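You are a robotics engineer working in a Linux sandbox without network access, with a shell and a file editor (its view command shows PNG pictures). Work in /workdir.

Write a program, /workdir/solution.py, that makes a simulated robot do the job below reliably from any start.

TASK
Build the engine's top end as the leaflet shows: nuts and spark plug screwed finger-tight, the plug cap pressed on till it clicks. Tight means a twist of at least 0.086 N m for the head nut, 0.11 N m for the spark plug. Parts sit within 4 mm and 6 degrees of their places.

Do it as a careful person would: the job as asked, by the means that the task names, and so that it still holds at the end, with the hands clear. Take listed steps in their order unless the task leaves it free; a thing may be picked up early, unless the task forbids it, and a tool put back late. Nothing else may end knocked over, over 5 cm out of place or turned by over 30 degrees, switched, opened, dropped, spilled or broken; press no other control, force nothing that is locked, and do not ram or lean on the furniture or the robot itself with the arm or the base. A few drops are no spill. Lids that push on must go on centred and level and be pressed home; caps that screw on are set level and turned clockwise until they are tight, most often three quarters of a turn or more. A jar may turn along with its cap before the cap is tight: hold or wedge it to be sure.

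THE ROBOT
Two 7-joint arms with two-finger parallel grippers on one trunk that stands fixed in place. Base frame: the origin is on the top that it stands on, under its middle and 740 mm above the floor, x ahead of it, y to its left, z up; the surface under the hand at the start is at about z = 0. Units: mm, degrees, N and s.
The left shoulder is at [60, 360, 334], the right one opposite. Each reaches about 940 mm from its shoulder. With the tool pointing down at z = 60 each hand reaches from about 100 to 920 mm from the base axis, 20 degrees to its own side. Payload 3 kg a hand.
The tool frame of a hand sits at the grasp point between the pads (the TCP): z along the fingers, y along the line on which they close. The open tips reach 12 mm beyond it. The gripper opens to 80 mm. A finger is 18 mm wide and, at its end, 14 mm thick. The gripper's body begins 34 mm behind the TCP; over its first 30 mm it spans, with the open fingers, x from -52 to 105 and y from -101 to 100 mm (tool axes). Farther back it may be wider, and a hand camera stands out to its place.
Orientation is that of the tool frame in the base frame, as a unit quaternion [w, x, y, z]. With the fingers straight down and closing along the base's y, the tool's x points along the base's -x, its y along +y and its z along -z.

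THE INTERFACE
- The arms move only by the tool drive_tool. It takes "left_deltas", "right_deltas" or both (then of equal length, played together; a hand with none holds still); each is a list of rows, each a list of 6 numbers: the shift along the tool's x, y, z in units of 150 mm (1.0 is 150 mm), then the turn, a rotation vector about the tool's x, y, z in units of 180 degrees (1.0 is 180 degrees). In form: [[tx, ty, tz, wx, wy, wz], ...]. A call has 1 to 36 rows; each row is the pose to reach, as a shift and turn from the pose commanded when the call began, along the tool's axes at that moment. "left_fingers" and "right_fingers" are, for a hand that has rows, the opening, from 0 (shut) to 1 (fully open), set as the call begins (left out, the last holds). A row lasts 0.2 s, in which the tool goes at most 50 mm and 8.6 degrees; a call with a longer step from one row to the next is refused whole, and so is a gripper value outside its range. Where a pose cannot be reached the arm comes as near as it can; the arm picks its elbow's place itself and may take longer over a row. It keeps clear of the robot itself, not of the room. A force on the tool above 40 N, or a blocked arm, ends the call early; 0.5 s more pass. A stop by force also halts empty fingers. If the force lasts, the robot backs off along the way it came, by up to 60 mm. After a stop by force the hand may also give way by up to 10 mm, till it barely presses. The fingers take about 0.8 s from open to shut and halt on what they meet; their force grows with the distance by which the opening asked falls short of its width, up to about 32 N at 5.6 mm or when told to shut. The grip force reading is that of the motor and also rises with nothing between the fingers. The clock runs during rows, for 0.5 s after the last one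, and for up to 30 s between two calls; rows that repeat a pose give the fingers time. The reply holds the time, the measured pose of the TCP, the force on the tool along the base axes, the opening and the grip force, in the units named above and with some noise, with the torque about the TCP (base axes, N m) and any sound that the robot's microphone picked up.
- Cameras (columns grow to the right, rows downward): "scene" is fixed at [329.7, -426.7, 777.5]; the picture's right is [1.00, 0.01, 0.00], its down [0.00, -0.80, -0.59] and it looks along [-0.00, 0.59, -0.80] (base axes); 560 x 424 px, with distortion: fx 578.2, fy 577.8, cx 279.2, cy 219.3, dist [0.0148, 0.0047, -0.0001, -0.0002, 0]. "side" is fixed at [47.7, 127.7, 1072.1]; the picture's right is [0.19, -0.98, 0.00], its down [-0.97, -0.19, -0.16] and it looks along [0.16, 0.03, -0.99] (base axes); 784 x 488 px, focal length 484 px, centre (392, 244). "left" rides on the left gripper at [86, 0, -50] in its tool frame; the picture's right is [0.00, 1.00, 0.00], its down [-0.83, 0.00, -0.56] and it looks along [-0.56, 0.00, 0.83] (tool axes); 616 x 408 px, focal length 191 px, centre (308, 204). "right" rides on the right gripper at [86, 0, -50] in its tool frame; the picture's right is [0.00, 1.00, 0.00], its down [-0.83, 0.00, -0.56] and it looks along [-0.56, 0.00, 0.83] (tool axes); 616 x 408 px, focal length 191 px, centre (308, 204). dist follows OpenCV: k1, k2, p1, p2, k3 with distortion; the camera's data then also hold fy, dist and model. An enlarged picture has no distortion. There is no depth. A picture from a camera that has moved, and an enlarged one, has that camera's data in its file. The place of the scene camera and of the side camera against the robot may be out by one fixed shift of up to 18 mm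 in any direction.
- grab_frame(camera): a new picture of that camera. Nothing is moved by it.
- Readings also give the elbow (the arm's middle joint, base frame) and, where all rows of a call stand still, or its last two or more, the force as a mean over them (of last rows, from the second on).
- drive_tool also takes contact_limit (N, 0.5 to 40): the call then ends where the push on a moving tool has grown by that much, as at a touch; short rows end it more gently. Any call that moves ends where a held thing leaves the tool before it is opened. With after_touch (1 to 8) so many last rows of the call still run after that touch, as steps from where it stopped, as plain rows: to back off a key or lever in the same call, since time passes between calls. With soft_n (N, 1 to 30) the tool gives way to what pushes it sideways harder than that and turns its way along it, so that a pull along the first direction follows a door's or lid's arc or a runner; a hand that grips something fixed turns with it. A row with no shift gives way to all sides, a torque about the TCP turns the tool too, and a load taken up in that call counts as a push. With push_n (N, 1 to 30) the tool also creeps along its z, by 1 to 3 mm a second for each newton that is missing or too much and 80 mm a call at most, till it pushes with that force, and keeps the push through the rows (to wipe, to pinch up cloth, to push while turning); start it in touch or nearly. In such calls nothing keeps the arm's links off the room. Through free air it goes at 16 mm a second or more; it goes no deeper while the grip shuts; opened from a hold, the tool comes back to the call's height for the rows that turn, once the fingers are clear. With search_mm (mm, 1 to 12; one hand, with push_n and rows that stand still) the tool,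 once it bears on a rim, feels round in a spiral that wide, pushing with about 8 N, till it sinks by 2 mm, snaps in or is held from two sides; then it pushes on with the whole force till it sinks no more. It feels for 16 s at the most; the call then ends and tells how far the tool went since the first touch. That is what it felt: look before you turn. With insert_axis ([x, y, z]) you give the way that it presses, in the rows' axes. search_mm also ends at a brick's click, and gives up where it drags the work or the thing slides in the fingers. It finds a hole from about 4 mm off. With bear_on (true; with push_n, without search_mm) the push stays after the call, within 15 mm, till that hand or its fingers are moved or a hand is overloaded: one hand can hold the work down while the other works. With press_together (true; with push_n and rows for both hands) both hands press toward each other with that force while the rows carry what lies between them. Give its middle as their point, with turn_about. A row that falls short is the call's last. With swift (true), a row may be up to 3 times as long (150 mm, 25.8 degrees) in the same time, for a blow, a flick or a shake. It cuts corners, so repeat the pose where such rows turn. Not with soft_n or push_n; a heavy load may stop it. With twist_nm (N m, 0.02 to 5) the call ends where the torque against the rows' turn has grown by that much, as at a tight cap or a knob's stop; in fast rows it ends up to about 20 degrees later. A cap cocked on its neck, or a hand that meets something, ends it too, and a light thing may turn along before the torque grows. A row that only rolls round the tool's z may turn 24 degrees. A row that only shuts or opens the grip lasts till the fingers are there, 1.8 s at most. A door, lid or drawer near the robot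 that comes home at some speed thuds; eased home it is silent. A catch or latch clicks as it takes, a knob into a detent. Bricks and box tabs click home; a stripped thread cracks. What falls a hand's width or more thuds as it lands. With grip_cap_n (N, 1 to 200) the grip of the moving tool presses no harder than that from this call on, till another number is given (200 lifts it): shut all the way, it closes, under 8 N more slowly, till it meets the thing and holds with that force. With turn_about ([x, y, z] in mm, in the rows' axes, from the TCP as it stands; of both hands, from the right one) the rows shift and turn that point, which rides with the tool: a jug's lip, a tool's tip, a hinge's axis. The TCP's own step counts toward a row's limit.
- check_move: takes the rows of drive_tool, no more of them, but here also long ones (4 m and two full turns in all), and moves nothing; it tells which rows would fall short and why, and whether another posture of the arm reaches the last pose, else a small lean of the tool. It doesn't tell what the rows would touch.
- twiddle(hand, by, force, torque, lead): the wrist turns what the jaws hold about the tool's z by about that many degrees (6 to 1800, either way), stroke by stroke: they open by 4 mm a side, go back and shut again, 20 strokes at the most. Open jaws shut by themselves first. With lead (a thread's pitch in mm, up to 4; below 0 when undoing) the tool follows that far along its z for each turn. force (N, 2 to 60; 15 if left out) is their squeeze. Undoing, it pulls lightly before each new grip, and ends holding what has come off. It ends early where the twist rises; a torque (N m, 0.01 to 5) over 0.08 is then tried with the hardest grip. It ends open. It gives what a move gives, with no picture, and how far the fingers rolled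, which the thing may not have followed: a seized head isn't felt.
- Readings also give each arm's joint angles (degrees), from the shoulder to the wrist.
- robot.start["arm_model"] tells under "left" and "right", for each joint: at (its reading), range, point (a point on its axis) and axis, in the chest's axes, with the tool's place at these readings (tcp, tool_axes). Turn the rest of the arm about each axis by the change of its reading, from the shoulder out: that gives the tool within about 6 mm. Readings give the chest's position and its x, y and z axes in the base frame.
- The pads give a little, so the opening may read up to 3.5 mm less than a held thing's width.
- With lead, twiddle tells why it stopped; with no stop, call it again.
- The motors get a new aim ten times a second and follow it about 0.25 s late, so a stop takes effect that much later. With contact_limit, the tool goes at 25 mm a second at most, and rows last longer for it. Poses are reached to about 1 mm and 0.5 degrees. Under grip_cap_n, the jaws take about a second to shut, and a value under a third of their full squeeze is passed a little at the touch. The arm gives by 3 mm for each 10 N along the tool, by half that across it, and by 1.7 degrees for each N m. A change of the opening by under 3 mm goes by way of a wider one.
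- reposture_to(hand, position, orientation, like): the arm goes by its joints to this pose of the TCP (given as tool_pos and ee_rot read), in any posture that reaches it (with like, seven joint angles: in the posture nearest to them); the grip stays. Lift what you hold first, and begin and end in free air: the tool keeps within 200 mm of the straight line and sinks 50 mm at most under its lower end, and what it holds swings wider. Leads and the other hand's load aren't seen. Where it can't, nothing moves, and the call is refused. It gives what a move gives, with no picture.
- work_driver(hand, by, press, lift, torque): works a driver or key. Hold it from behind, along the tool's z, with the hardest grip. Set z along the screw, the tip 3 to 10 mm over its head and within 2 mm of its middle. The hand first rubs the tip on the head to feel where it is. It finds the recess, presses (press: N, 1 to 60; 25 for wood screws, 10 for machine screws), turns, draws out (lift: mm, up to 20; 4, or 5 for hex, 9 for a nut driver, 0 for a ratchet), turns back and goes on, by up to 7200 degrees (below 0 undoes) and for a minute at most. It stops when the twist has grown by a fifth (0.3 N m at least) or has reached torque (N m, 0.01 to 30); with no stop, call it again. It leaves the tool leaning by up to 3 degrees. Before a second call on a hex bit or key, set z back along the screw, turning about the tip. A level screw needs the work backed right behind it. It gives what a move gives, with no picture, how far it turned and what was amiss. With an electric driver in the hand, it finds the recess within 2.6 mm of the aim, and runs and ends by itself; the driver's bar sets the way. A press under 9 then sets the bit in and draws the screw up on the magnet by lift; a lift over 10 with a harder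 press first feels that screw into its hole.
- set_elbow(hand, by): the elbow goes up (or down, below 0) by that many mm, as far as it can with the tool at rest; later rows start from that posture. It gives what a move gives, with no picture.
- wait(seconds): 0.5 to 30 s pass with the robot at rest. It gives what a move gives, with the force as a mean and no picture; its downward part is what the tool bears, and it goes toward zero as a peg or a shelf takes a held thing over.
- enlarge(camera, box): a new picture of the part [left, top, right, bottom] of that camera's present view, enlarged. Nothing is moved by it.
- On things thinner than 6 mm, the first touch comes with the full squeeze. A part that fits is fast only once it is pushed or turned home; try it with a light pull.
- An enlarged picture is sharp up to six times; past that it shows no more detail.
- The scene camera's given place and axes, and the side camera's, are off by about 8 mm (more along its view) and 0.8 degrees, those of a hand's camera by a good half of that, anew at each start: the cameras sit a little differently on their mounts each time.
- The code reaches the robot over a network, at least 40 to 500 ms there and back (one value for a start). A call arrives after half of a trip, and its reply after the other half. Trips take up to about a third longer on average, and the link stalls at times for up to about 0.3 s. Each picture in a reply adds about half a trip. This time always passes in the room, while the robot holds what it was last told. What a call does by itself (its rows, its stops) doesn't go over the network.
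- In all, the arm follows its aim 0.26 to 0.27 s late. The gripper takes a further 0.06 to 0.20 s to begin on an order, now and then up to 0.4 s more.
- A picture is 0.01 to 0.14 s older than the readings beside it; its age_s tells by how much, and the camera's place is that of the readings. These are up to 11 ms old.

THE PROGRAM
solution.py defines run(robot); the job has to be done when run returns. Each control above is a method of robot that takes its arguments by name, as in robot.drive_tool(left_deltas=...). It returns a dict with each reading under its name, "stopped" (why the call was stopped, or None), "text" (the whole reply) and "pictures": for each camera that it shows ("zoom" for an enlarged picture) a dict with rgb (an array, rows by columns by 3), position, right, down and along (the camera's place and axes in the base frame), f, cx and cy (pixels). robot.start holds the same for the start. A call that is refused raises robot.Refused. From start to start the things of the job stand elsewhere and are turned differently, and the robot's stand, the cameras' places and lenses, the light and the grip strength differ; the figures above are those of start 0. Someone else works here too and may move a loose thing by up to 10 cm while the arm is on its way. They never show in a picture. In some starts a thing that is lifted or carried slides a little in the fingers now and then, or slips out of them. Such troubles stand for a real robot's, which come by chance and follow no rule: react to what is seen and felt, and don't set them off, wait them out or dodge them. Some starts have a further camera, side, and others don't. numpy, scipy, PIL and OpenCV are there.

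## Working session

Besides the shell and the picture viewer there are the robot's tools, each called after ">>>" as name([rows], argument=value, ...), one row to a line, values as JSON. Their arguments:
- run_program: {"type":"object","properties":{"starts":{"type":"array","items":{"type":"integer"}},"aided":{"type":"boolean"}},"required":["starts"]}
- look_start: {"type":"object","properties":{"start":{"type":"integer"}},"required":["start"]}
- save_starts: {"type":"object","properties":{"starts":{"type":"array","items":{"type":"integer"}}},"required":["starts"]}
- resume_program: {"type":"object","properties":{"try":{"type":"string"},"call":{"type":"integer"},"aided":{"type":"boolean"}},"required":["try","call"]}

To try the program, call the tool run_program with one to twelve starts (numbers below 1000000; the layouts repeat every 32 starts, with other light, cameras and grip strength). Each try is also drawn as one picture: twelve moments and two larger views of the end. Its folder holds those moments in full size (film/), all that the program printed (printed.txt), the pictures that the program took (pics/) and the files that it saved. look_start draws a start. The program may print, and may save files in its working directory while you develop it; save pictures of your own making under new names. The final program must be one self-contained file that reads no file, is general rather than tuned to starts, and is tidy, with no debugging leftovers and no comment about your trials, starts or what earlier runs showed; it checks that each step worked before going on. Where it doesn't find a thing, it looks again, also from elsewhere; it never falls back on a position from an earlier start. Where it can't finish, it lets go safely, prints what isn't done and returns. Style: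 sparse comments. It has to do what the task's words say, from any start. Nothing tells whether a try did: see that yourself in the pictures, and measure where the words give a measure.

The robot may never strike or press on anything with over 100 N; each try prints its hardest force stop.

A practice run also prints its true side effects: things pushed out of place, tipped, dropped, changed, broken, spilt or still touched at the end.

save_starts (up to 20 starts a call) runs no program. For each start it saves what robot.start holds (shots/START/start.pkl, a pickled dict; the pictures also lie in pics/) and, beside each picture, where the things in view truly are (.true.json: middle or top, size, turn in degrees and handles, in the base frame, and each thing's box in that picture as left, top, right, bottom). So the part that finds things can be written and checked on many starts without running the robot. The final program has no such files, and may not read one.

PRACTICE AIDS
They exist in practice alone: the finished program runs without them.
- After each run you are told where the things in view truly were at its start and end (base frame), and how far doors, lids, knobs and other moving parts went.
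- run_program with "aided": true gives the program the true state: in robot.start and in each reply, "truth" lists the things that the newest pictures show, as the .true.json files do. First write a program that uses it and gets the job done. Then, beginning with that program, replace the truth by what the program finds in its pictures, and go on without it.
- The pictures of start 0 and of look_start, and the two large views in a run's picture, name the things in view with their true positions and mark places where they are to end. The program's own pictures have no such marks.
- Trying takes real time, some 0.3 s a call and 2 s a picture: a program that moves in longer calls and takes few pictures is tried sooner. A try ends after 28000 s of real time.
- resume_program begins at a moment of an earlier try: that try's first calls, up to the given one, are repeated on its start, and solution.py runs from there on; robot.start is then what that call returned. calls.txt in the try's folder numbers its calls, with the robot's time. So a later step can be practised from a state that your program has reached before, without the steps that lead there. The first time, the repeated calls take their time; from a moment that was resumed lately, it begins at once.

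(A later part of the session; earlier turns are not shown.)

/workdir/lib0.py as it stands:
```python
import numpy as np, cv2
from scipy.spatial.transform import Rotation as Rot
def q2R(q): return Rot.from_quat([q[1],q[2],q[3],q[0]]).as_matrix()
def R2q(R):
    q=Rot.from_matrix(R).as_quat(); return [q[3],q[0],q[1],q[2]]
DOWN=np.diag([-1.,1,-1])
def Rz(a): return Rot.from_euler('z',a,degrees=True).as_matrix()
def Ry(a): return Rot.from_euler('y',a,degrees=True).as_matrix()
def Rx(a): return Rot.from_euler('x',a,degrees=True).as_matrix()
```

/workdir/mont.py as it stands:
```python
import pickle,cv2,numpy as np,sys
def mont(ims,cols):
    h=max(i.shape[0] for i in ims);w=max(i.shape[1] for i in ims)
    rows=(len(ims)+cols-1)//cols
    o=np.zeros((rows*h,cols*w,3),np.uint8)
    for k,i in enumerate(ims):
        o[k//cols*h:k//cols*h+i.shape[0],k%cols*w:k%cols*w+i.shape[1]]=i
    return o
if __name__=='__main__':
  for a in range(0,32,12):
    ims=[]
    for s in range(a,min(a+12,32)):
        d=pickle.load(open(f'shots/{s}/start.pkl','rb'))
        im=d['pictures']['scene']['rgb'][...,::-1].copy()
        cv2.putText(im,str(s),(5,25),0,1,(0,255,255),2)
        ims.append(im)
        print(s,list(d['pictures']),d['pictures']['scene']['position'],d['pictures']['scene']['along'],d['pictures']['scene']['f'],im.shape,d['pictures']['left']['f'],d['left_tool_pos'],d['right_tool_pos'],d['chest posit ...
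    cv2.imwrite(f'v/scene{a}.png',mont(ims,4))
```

View /workdir/v/a.png

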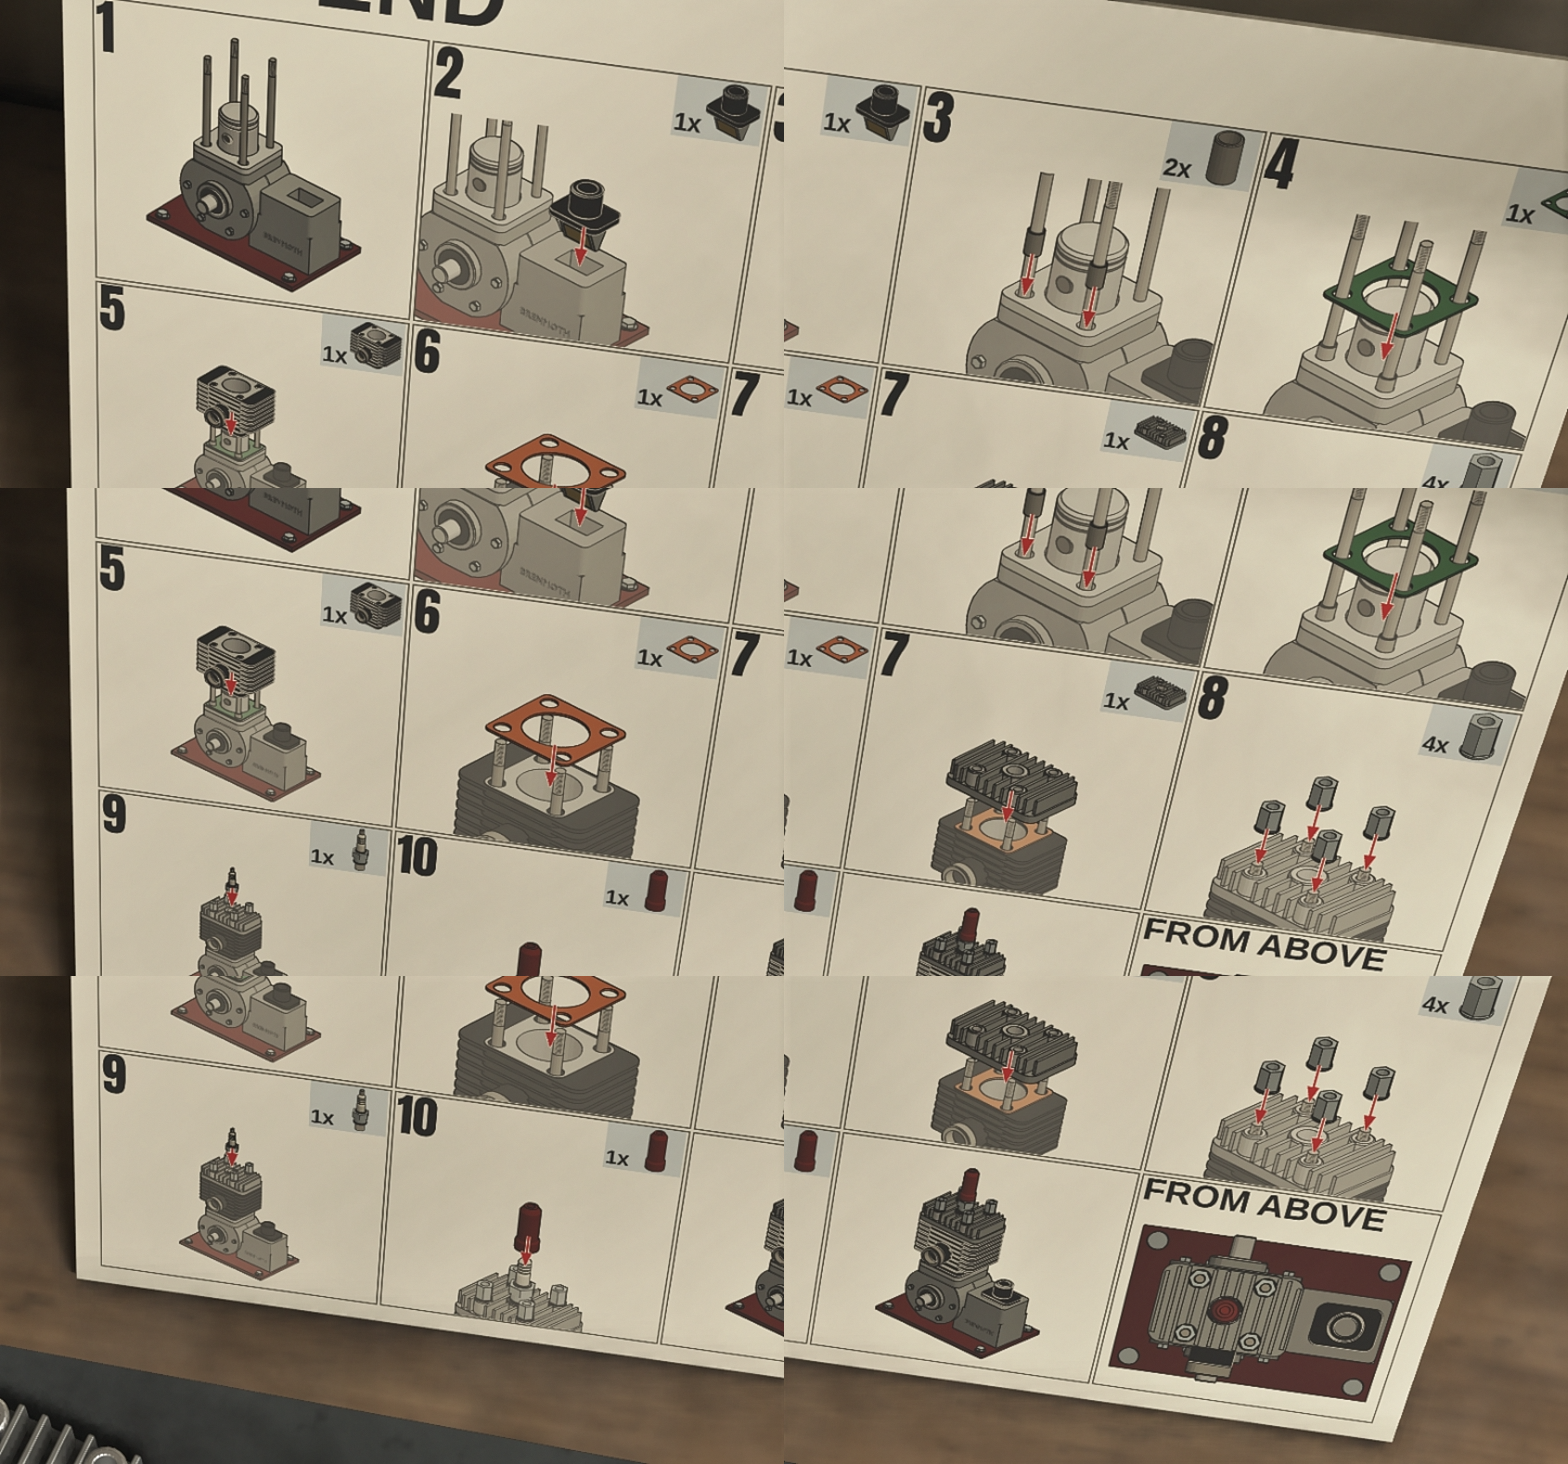

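View /workdir/v/b.png

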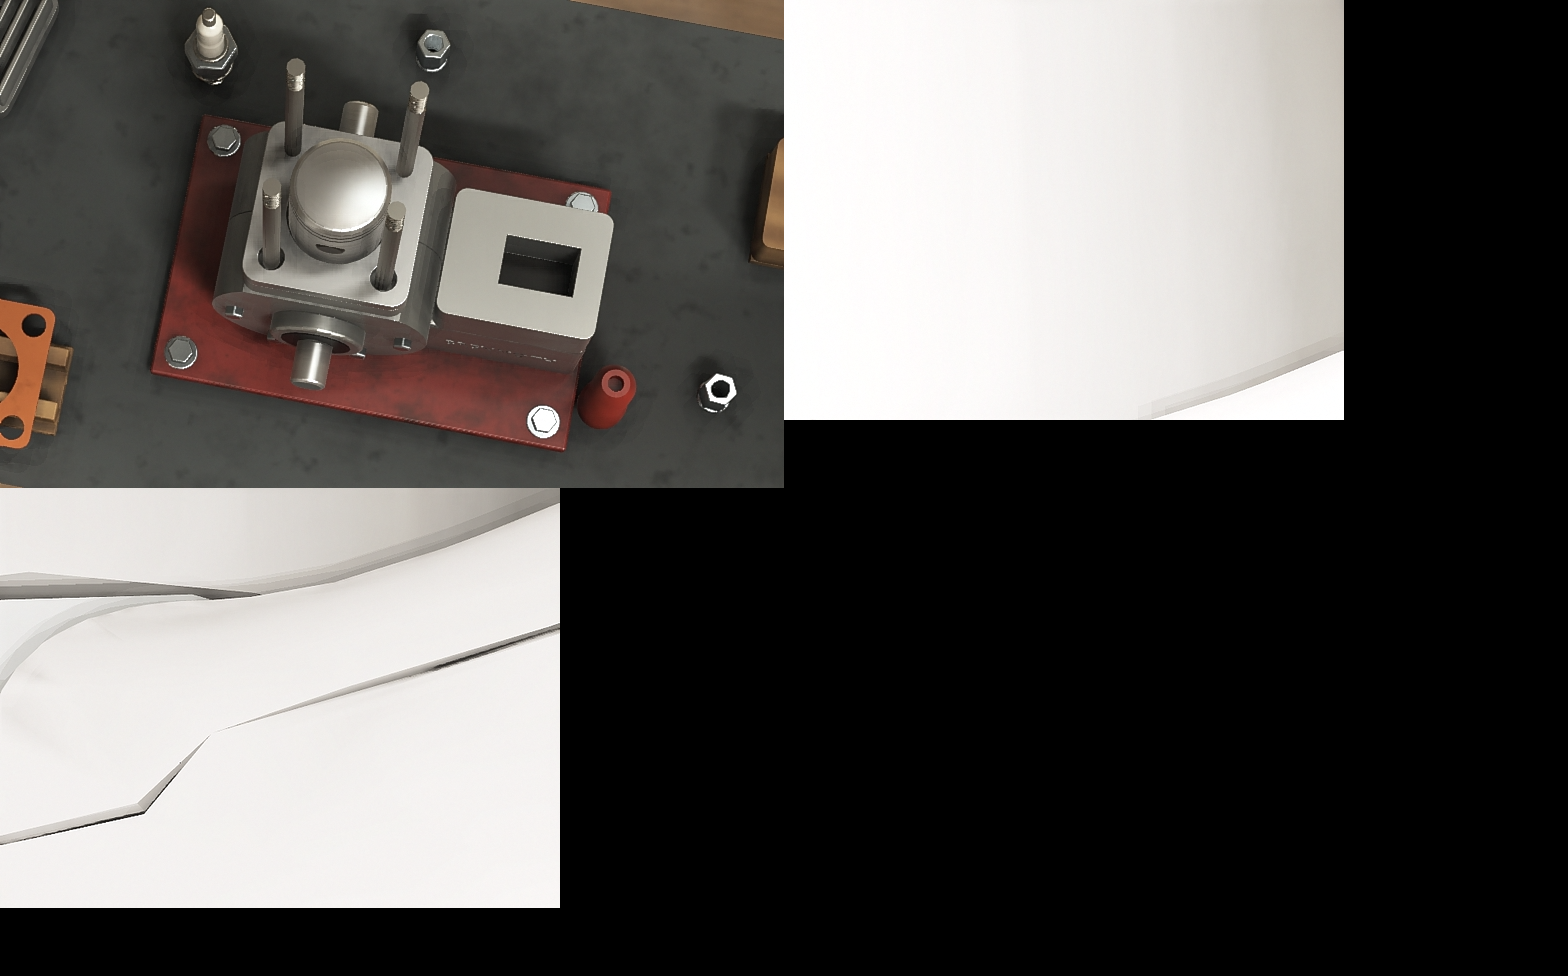

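View /workdir/v/c.png

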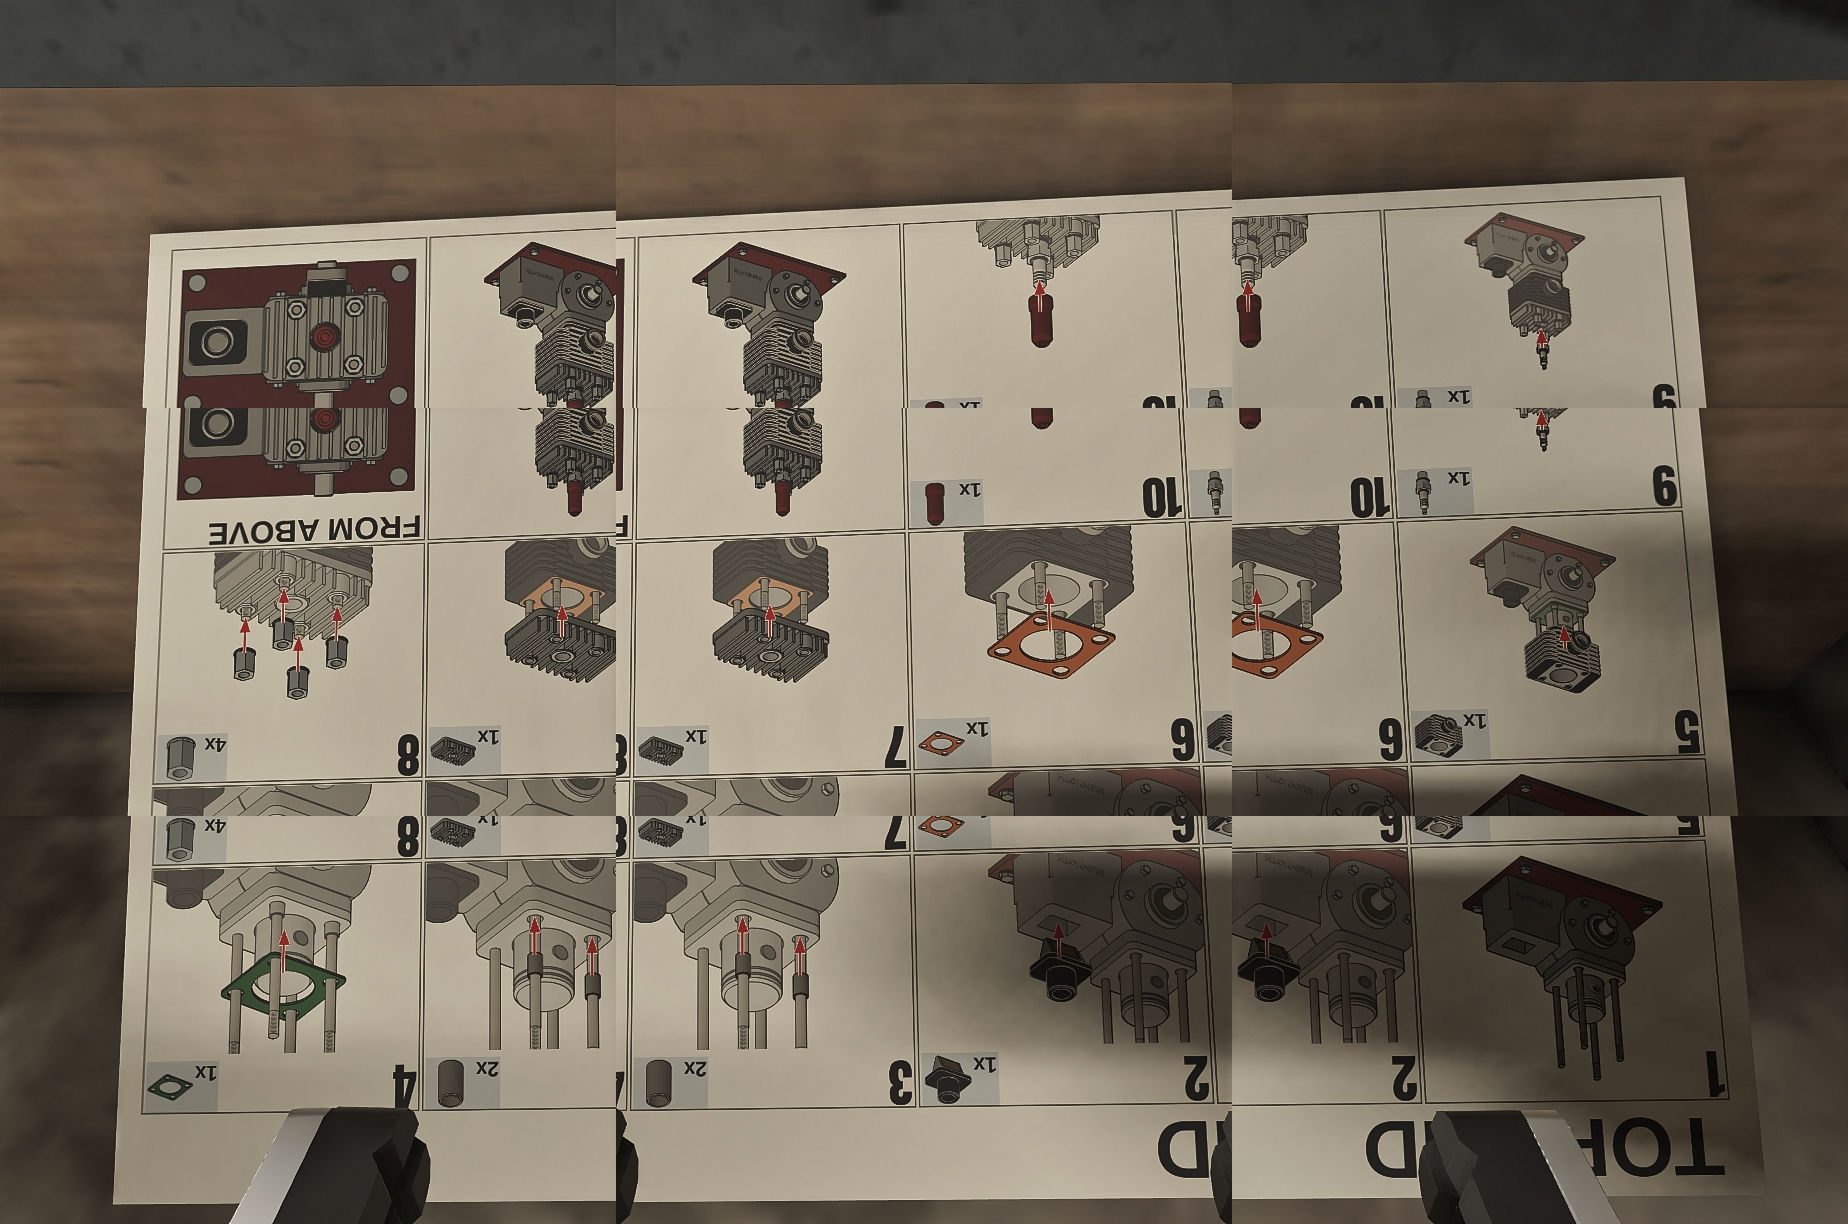

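```bash
cd /workdir; cat >> lib0.py <<'E'
import pickle,time
CAM_P=np.array([86.,0,-50]); CAM_R=np.array([[0,1,0],[-.827,0,-.5622],[-.5622,0,.827]]).T
class Bot:
    def __init__(s,robot):
        s.robot=robot; s.last=robot.start; s.log=[]
    def call(s,name,**k):
        r=getattr(s.robot,name)(**k)
        if 'left_tool_pos' in r: s.last=r
        return r
    def pose(s,h): return np.array(s.last[h+'_tool_pos'],float),q2R(s.last[h+'_ee_rot'])
    def rows(s,h,p,R,mm=40,deg=7.5,hold=0):
        p0,R0=s.pose(h)
        d=R0.T@(np.array(p,float)-p0); w=Rot.from_matrix(R0.T@R).as_rotvec(degrees=True) if R is not None else np.zeros(3)
        n=int(max(1,np.ceil(np.linalg.norm(d)/mm),np.ceil(np.linalg.norm(w)/deg)))
        return [list(np.r_[d/150,w/180]*min(1,k/n)) for k in range(1,n+1+hold)]
    def move(s,h,p,R=None,mm=40,deg=7.5,fingers=None,hold=0,**k):
        a={h+'_deltas':s.rows(h,p,R,mm,deg,hold)}
        if fingers is not None: a[h+'_fingers']=fingers/80
        return s.call('drive_tool',**a,**k)
    def jump(s,h,p,R,**k):
        return s.call('reposture_to',hand=h,position=[float(x) for x in p],orientation=[float(x) for x in R2q(R)],**k)
    def shot(s,h,tag,target=None,zoom=1):
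        if zoom==1: pic=s.robot.grab_frame(camera=h)['pictures'][h]
        else:
            p,R=s.pose(h); c=(R@CAM_R).T@(np.array(target)-p-R@CAM_P)
            u,v=308+190.7*c[0]/c[2],204+190.7*c[1]/c[2]
            w,hh=308/zoom,204/zoom
            u=np.clip(u,w,616-w);v=np.clip(v,hh,408-hh)
            pic=s.robot.enlarge(camera=h,box=[float(u-w),float(v-hh),float(u+w),float(v+hh)])['pictures']['zoom']
        pic=dict(pic); pic['tag']=tag; pic['hand']=h; pic['tool']=s.pose(h); pic['grip']=s.last[h+'_grip_width']
        s.log.append(pic); return pic
    def dump(s): pickle.dump(s.log,open('log.pkl','wb'))
def view_pose(target,az,el,dist,off=0):
    """camera at azimuth az / elevation el of target; target off degrees above the optical axis"""
    d=np.array([np.cos(np.radians(el))*np.cos(np.radians(az)),np.cos(np.radians(el))*np.sin(np.radians(az)),np.sin(np.radians(el))])
    c=np.array(target)+dist*d
    tilt=(90-el)+off-34.2
    R=Rz(az+180)@Ry(-tilt)@DOWN
    return c-R@CAM_P,R
E
cat lib0.py > solution.py; cat >> solution.py <<'E'
def run(robot):
    b=Bot(robot)
    b.jump('right',[400,-350,400],DOWN)
    E=np.array([325,170,100])
    for az,el,d in [(180,89,330),(180,60,330),(120,60,330),(240,60,330),(270,65,330),(90,65,330),(300,70,330),(60,70,330)]:
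        p,R=view_pose(E,az,el,d,10)
        t=time.time()
        try:
            r=b.jump('left',p,R)
        except robot.Refused as e:
            print(az,el,e); continue
        print(az,el,p.round(1),b.pose('left')[0],r['left_joint angles'],Rot.from_matrix(R.T@b.pose('left')[1]).as_rotvec(degrees=True).round(2))
        r=b.move('left',p,R)
        print('  ',b.pose('left')[0],Rot.from_matrix(R.T@b.pose('left')[1]).as_rotvec(degrees=True).round(2),list(r['pictures']),time.time()-t)
        b.shot('left',f'wide{az}_{el}')
        b.shot('left',f'eng{az}_{el}',E,3.2)
    print(r['text']); print(r.keys())
    r=robot.check_move(left_deltas=[[0,0,1,0,0,0],[0,5,1,0,0,0],[0,0,0,0,0,0.9]]); print(r)
    b.dump()
E
```

```text
(no output)
```

>>> run_program(starts=[0])

```text
start 0: the program ran to its end; ended at 41 s after 34 calls; force stops 0; side effects: pressed on wallx+ with the arm or base; picture: runs/004_start0/film.png
truly, at the start (base frame, mm): hollow dowel middle [92.0, 183.0, 8.0], turned 31.0 degrees; hollow dowel middle [128.0, -33.0, 8.0], turned 69.0 degrees; base gasket middle [245.0, 400.0, 19.0], turned -90.0 degrees; head gasket middle [245.0, 300.0, 19.0], turned -90.0 degrees; cylinder barrel middle [239.0, 516.0, 33.0], turned -159.0 degrees; cylinder head middle [402.0, 352.0, 12.0], turned 76.0 degrees; reed valve middle [167.0, 38.0, 25.0], turned 95.0 degrees; head nut middle [427.0, 130.0, 9.0], turned 156.0 degrees; head nut middle [298.0, -20.0, 9.0], turned -155.0 degrees; head nut middle [207.0, -15.0, 9.0], turned -167.0 degrees; head nut middle [265.0, -132.0, 9.0], turned -38.0 degrees; spark plug middle [402.0, 225.0, 36.0], turned -83.0 degrees; plug cap middle [284.0, 28.0, 25.0], turned 165.0 degrees; top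 end leaflet middle [598.0, 147.0, 133.0], turned -88.0 degrees
truly, at the end (base frame, mm): hollow dowel middle [128.0, -33.0, 8.0], turned 69.0 degrees; base gasket middle [245.0, 400.0, 19.0], turned -90.0 degrees; head gasket middle [245.0, 300.0, 19.0], turned -90.0 degrees; cylinder barrel middle [239.0, 516.0, 33.0], turned -159.0 degrees; cylinder head middle [402.0, 352.0, 12.0], turned 76.0 degrees; reed valve middle [167.0, 38.0, 25.0], turned 95.0 degrees; head nut middle [427.0, 130.0, 9.0], turned 156.0 degrees; head nut middle [298.0, -20.0, 9.0], turned -155.0 degrees; head nut middle [207.0, -15.0, 9.0], turned -167.0 degrees; head nut middle [265.0, -132.0, 9.0], turned -38.0 degrees; spark plug middle [402.0, 225.0, 36.0], turned -83.0 degrees; plug cap middle [284.0, 28.0, 25.0], turned 165.0 degrees; damper leaflet middle [584.0, -515.0, 133.0], turned -90.0 degrees; scrap tray middle [325.0, -355.0, 15.0], turned -90.0 degrees; perished bump stop middle [415.0, -465.0, 10.0], turned -90.0 degrees; new spring middle [385.0, -630.0, 59.0], turned -90.0 degrees
39.2, 83.9, 71.5] [-0.28  0.08 -0.1 ]
   [287.6 105.6 344.1] [ 0.19 -0.05 -0.13] [] 1.8894879817962646
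270 65 [325.  117.2 350.3] [324.8 117.4 349.7] [-29.2, -67.9, 54.0, 144.3, 47.8, 90.8, 88.9] [-0.16 -0.01  0.  ]
   [324.6 117.4 350.7] [-0.16 -0.01  0.16] [] 1.4514780044555664
90 65 [325.  222.8 350.3] [256.7 226.3 471.3] [20.4, -67.1, 7.8, 149.7, 7.5, 87.5, 26.8] [ -3.91  -9.53 -92.14]
   [268.7 228.  451.6] [ -3.35  -7.57 -77.74] [] 4.410787343978882
300 70 [340.4 143.4 353.9] [270.1 228.9 452. ] [20.8, -64.9, 6.4, 151.7, 7.0, 84.8, 11.3] [  5.55  -2.95 132.48]
   [340.  142.7 353.3] [0.04 0.01 0.06] [] 4.706130743026733
60 70 [340.4 196.6 353.9] [270.2 205.  459.8] [23.2, -61.6, 8.1, 149.1, 7.7, 84.5, 37.5] [   0.92  -11.07 -130.09]
   [280.3 204.4 446.3] [   0.67   -9.44 -113.48] [] 5.094327449798584
time_s: 40.3
left_tool_pos: [280.3, 204.4, 446.3]
left_ee_rot: [0.047, 0.057, 0.997, -0.03]
left_wrist_force: [0.2, 0.2, -0.4]
left_ft_torque: [0.01, 0.02, 0.05]
left_grip_width: 80.1
left_gripper_force: 0.0
left_joint angles: [24.2, -59.2, 6.9, 149.9, 6.9, 82.7, 21.0]
left_elbow: [-153.3, 444.7, 567.4]
right_tool_pos: [400.1, -349.5, 400.4]
right_ee_rot: [-0.002, -0.002, 1.0, 0.001]
right_wrist_force: [1.0, 0.2, 0.0]
right_ft_torque: [-0.03, 0.0, 0.03]
right_grip_width: 80.1
right_gripper_force: 0.1
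right_joint angles: [1.6, -39.9, 0.1, 145.2, 0.1, 74.9, 1.4]
right_elbow: [-78.4, -361.9, 627.5]
left joints allow a turn about the tool's z of: [300.0, -140.0]
the left forearm leant on something, up to 30 N
chest position: [0.0, -0.1, 333.9]
chest axes: [[1.0, 0.0, 0.0], [0.0, 1.0, 0.0], [0.0, 0.0, 1.0]]
hardest press of base, trunk or arm so far: 136 N
stops so far: 7
stopped in row 4 (left hand): the arm was blocked (forearm on something outside); the commanded pose is now the measured one
dict_keys(['stopped', 'text', 'time_s', 'left_tool_pos', 'left_ee_rot', 'left_wrist_force', 'left_ft_torque', 'left_grip_width', 'left_gripper_force', 'left_joint angles', 'left_elbow', 'right_tool_pos', 'right_ee_rot', 'right_wrist_force', 'right_ft_torque', 'right_grip_width', 'right_gripper_force', 'right_joint angles', 'right_elbow', "left joints allow a turn about the tool's z of", 'the left forearm leant on something, up to 30 N', 'chest position', 'chest axes', 'hardest press of base, trunk or arm so far', 'stops so far', 'stopped in row 4 (left hand)', 'pictures'])
{'stopped': None, 'text': 'every row is in reach', 'every row is in reach': '', 'pictures': {}}
```

>>> look_start(start=29)

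```text
time_s: 0.0
left_tool_pos: [68.3, 779.6, 342.8]
left_ee_rot: [0.0, 0.0, 1.0, 0.0]
left_wrist_force: [-0.3, 0.3, -1.4]
left_ft_torque: [-0.01, -0.01, 0.04]
left_grip_width: 80.1
left_gripper_force: 0.1
left_joint angles: [-88.6, -22.7, -0.2, 140.7, -0.1, 62.0, -88.8]
left_elbow: [58.5, 312.0, 656.6]
right_tool_pos: [636.6, 23.0, 337.6]
right_ee_rot: [0.0, 0.0, 1.0, 0.0]
right_wrist_force: [0.2, -0.1, 0.1]
right_ft_torque: [-0.01, 0.01, 0.01]
right_grip_width: 79.9
right_gripper_force: 0.0
right_joint angles: [29.4, 26.2, 5.3, 81.5, -2.5, 72.5, 34.9]
right_elbow: [242.8, -248.8, 581.8]
chest position: [-0.1, 0.0, 334.1]
chest axes: [[1.0, 0.0004, 0.0], [-0.0004, 1.0, 0.0], [0.0, 0.0, 1.0]]
pictures: runs/005_start29/pics/000_scene.png, runs/005_start29/pics/000_right.png, runs/005_start29/pics/000_left.png, runs/005_start29/pics/000_side.png
```

```bash
cd /workdir; ls runs/004_start0; head -12 runs/004_start0/printed.txt
```

```text
calls.txt
film
film.png
log.pkl
pics
printed.txt
solution.py
180 89 [378.6 170.  350.1] [378.5 170.1 349.8] [1.5, -20.2, 21.9, 133.3, 15.2, 87.5, 17.1] [-0.11 -0.24 -0.02]
   [378.7 170.3 350.3] [-0.22  0.23 -0.05] [] 1.4244461059570312
180 60 [250.6 170.  344.7] [250.4 170.  344.7] [4.9, -70.4, 34.7, 162.0, 31.1, 80.0, 15.2] [-0.    0.18 -0.  ]
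   [250.5 169.9 344.8] [-0.   -0.27 -0.  ] [] 1.3710062503814697
120 60 [287.8 234.4 344.7] [274.3 223.5 364. ] [22.4, -64.8, 7.2, 164.1, 9.0, 74.4, -16.1] [ -1.61  -0.83 -19.85]
   [284.5 232.2 350.3] [-0.49 -0.05 -5.87] [] 2.559314012527466
240 60 [287.8 105.6 344.7] [287.7 105.5 345.1] [-13.8, -63.7, 51.5, 147.8, 39.2, 83.9, 71.5] [-0.28  0.08 -0.1 ]
   [287.6 105.6 344.1] [ 0.19 -0.05 -0.13] [] 1.8894879817962646
270 65 [325.  117.2 350.3] [324.8 117.4 349.7] [-29.2, -67.9, 54.0, 144.3, 47.8, 90.8, 88.9] [-0.16 -0.01  0.  ]
   [324.6 117.4 350.7] [-0.16 -0.01  0.16] [] 1.4514780044555664
90 65 [325.  222.8 350.3] [256.7 226.3 471.3] [20.4, -67.1, 7.8, 149.7, 7.5, 87.5, 26.8] [ -3.91  -9.53 -92.14]
   [268.7 228.  451.6] [ -3.35  -7.57 -77.74] [] 4.410787343978882
```

View /workdir/runs/004_start0/film.png

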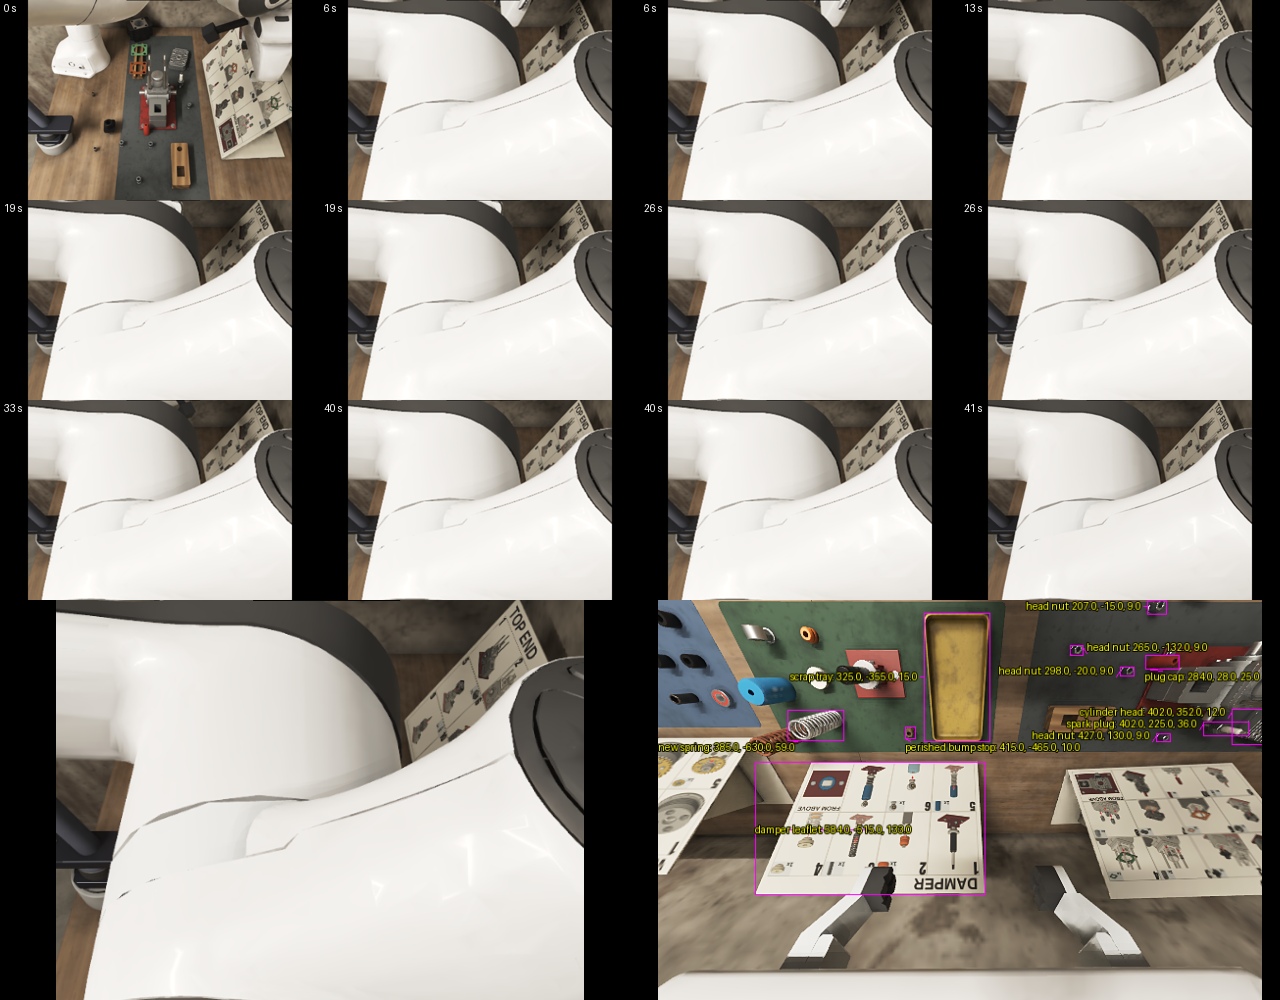

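View /workdir/runs/005_start29/pics/000_side.png

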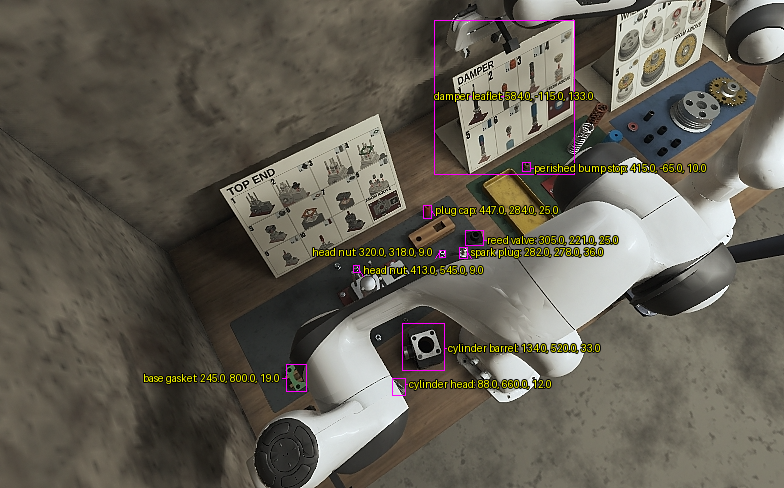

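```bash
cd /workdir; python3 - <<'E'
from mont import mont
import cv2,pickle
L=pickle.load(open('runs/004_start0/log.pkl','rb'))
ims=[]
for i,p in enumerate(L):
    im=p['rgb'][...,::-1].copy(); cv2.putText(im,f"{i} {p['tag']}",(5,20),0,.6,(0,255,255),2); ims.append(im)
cv2.imwrite('v/a.png',mont([ims[i] for i in (0,1,3,5,7,9,13,4,8)],3))
E
```

```text
(no output)
```

View /workdir/v/a.png

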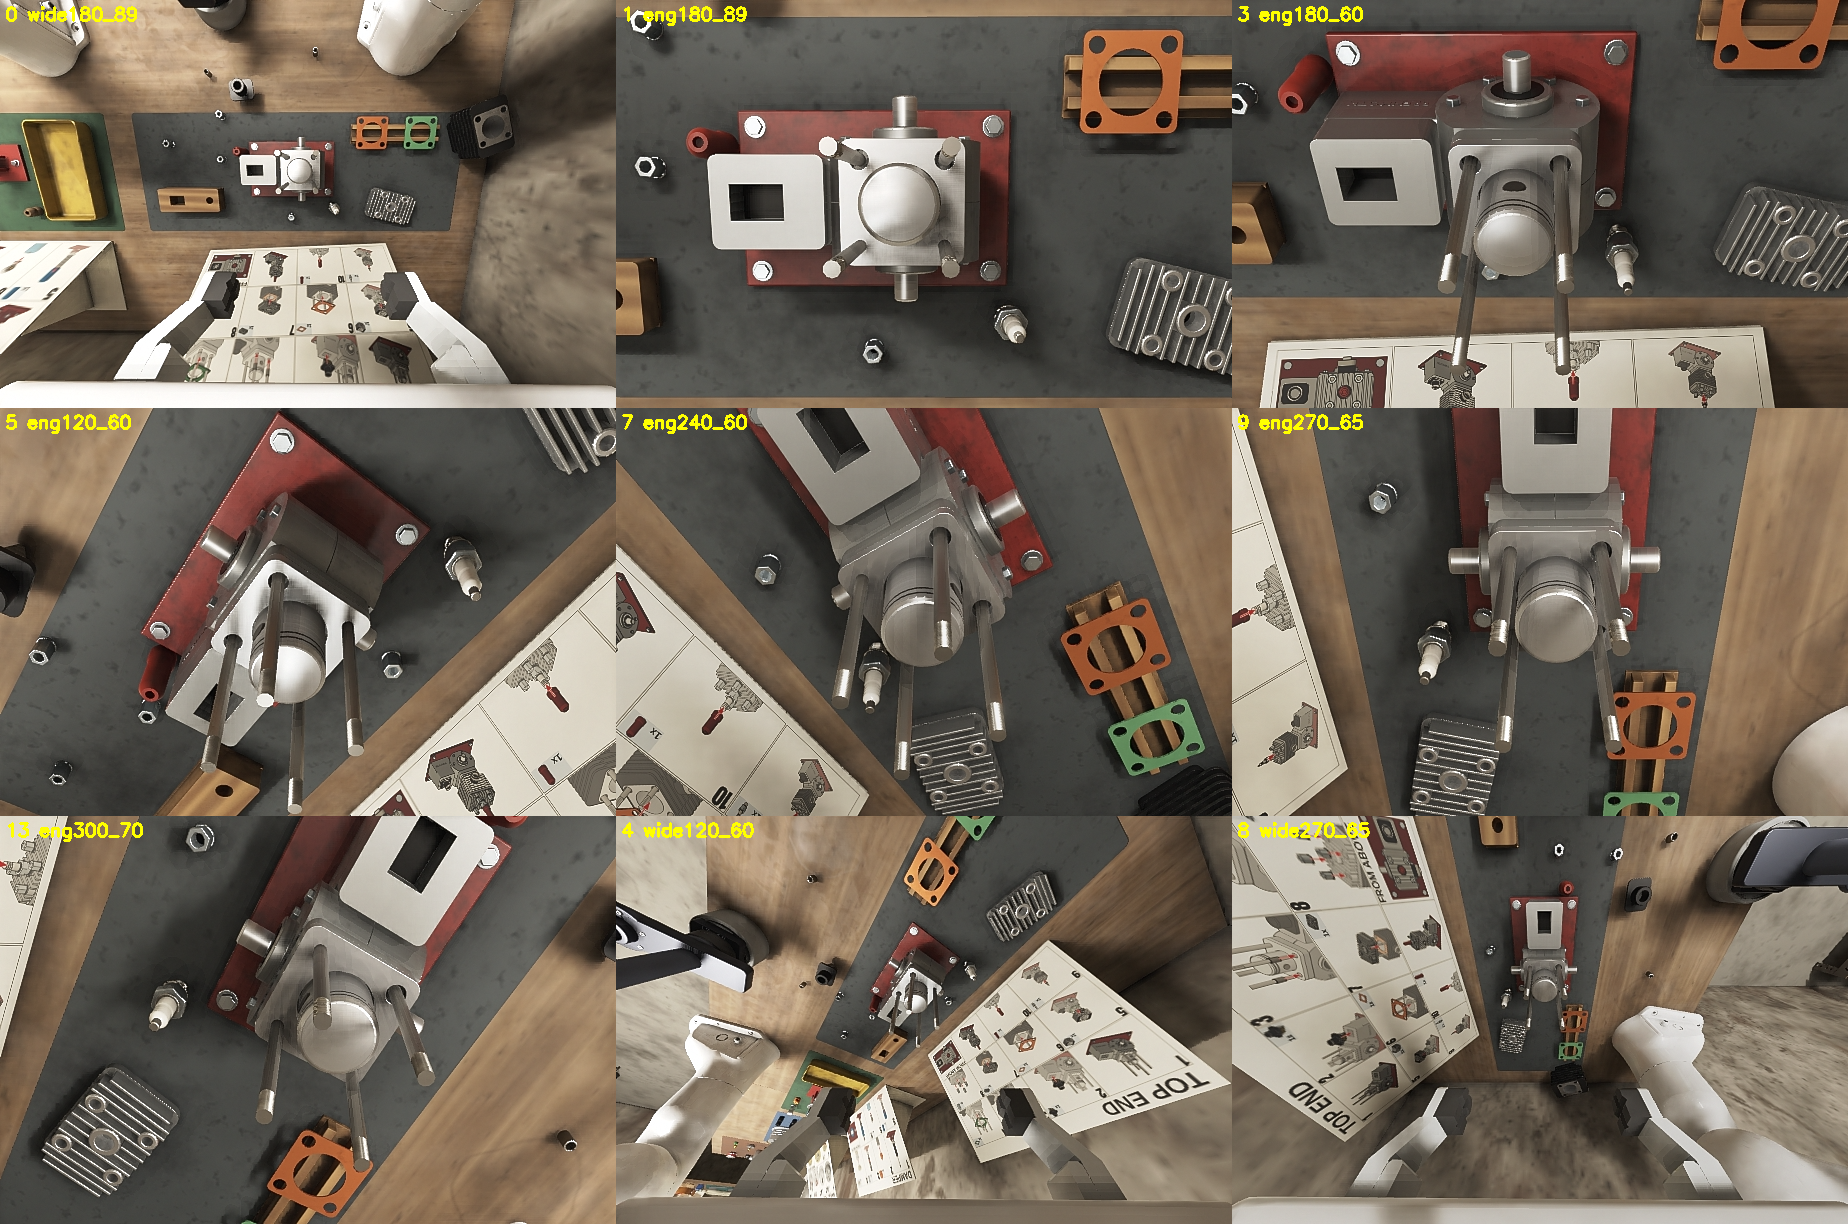

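```bash
cd /workdir; cat > dev.py <<'E'
import numpy as np,cv2,pickle
from scipy.spatial.transform import Rotation as Rot
from scipy.optimize import least_squares
from lib0 import *
from mont import mont
def axes(p): return np.array([p['right'],p['down'],p['along']]).T
def cam(p,c):
    R=axes(p); return p['position']+R@c[:3], R@Rot.from_rotvec(c[3:6],degrees=True).as_matrix()
def ray(p,c,uv):
    o,R=cam(p,c); uv=np.asarray(uv,float); f=p['f']*(1+(c[6] if len(c)>6 else 0))
    d=np.stack([(uv[...,0]-p['cx'])/f,(uv[...,1]-p['cy'])/f,np.ones(uv.shape[:-1])],-1)@R.T
    return o,d/np.linalg.norm(d,axis=-1,keepdims=True)
def proj(p,c,X):
    o,R=cam(p,c); x=(np.asarray(X,float)-o)@R; f=p['f']*(1+(c[6] if len(c)>6 else 0))
    return np.stack([p['cx']+f*x[...,0]/x[...,2],p['cy']+f*x[...,1]/x[...,2]],-1)
def onplane(p,c,uv,z=0):
    o,d=ray(p,c,uv); return o+d*((z-o[2])/d[...,2])[...,None]
def tri(obs,c):
    A=np.zeros((3,3));b=np.zeros(3)
    for p,uv in obs:
        o,d=ray(p,c,uv); M=np.eye(3)-np.outer(d,d); A+=M;b+=M@o
    X=np.linalg.solve(A,b); return X,[np.linalg.norm(proj(p,c,X)-uv).round(1) for p,uv in obs]
def calib(L,half=0.5,withf=False):
    sift=cv2.SIFT_create(1500,contrastThreshold=0.02,enable_precise_upscale=True)
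    F=[]
    for p in L:
        k,d=sift.detectAndCompute(cv2.cvtColor(p['rgb'],cv2.COLOR_RGB2GRAY),None)
        uv=np.array([x.pt for x in k])+half
        ok=(uv[:,1]-p['cy'])/p['f']<0.3
        F.append((uv[ok],d[ok]))
    P=[];bf=cv2.BFMatcher()
    for i in range(len(L)):
        for j in range(i):
            if np.linalg.norm(L[i]['position']-L[j]['position'])<20: continue
            m=[a for a,b in bf.knnMatch(F[i][1],F[j][1],k=2) if a.distance<.7*b.distance]
            if len(m)>5: P.append((i,j,F[i][0][[a.queryIdx for a in m]],F[j][0][[a.trainIdx for a in m]]))
    def res(c):
        o=[]
        for i,j,a,b in P:
            o1,d1=ray(L[i],c,a);o2,d2=ray(L[j],c,b);t=o2-o1
            n1=np.cross(t,d1);n2=np.cross(t,d2)
            o.append((n1*d2).sum(1)/np.sqrt((n1**2).sum(1)*(1/L[j]['f']**2+1e-6)+(n2**2).sum(1)*(1/L[i]['f']**2+1e-6)))
        return np.concatenate(o)
    c=np.zeros(7 if withf else 6)
    for s in (3,1,.4):
        r=least_squares(res,c,loss='cauchy',f_scale=s);c=r.x
    e=res(c);ok=abs(e)<1
    print(len(e),ok.sum(),e[ok].std(),c.round(3),(np.sqrt(np.diag(np.linalg.inv(r.jac.T@r.jac)))*e[ok].std()).round(3))
    return c
E
python3 - <<'E'
from dev import *
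L=pickle.load(open('runs/004_start0/log.pkl','rb'))
for p in L: print(p['tag'],p['f'],p['cx'],p['cy'],(p['tool'][1].T@(p['position']-p['tool'][0])).round(1),Rot.from_matrix(CAM_R.T@p['tool'][1].T@axes(p)).as_rotvec(degrees=True).round(2))
for h in (0,.5,1):
  c=calib(L,h);c=calib(L,h,True)
c=calib(L[::2]);c=calib(L[1::2])
E
```

```text
wide180_89 190.7 308.0 204.0 [ 86.4  -0.2 -49.8] [-0.04 -0.03  0.  ]
eng180_89 610.2 310.4 310.1 [ 86.4  -0.2 -49.8] [-0.04 -0.03  0.  ]
wide180_60 190.7 308.0 204.0 [ 86.6  -0.1 -50. ] [-0.07  0.02  0.1 ]
eng180_60 610.2 307.8 313.9 [ 86.6  -0.1 -50. ] [-0.06  0.02  0.1 ]
wide120_60 190.7 308.0 204.0 [ 86.   -0.5 -50. ] [-0.02  0.05  0.02]
eng120_60 610.2 313.9 317.8 [ 86.   -0.5 -50. ] [-0.03  0.06  0.01]
wide240_60 190.7 308.0 204.0 [ 86.6   0.2 -49.7] [-0.09 -0.03  0.03]
eng240_60 610.2 306.9 311.4 [ 86.6   0.2 -49.7] [-0.09 -0.04  0.02]
wide270_65 190.7 308.0 204.0 [ 86.5   0.5 -50. ] [-0.05 -0.13  0.01]
eng270_65 610.2 309.8 312.3 [ 86.5   0.5 -50. ] [-0.05 -0.13  0.01]
wide90_65 190.7 308.0 204.0 [ 86.2  -0.6 -50.1] [-0.12 -0.04  0.01]
eng90_65 610.2 350.4 422.1 [ 86.2  -0.5 -50. ] [-0.14 -0.03 -0.01]
wide300_70 190.7 308.0 204.0 [ 86.3   0.4 -50.1] [-0.01 -0.09  0.01]
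eng300_70 610.2 308.8 310.4 [ 86.3   0.6 -50.3] [ 0.02 -0.13  0.07]
wide60_70 190.7 308.0 204.0 [ 86.8  -0.2 -50. ] [-0.06 -0.1   0.03]
eng60_70 610.2 323.8 427.8 [ 86.8  -0.2 -50. ] [-0.06 -0.1   0.02]
4329 3115 0.31142392831967386 [ 1.209 -5.813 -5.685 -0.405 -0.556  0.044] [0.208 0.16  0.274 0.023 0.031 0.026]
4329 3116 0.3109689461356765 [ 1.181e+00 -5.886e+00 -4.756e+00 -4.100e-01 -5.520e-01  3.700e-02
 -2.000e-03] [0.207 0.16  0.442 0.023 0.031 0.026 0.001]
4326 3137 0.2841598350116051 [ 0.474 -5.595 -5.562 -0.317 -0.52   0.016] [0.169 0.134 0.239 0.02  0.026 0.023]
4326 3137 0.2841711178756736 [ 0.475 -5.588 -5.674 -0.317 -0.52   0.017  0.   ] [0.169 0.135 0.395 0.02  0.026 0.023 0.001]
4318 3130 0.32397860337027856 [-0.16  -5.511 -5.453 -0.242 -0.496 -0.01 ] [0.218 0.177 0.302 0.025 0.033 0.028]
4318 3132 0.32381672281440116 [-1.370e-01 -5.380e+00 -6.954e+00 -2.320e-01 -5.000e-01  1.000e-03
  3.000e-03] [0.219 0.178 0.502 0.025 0.033 0.028 0.001]
2000 1676 0.2665228915482369 [ 0.173 -5.082 -6.005 -0.289 -0.479  0.012] [0.308 0.268 0.44  0.031 0.046 0.041]
1142 776 0.3186827062164583 [ 0.64  -5.662 -5.451 -0.319 -0.544  0.024] [0.271 0.242 0.403 0.038 0.042 0.035]
```

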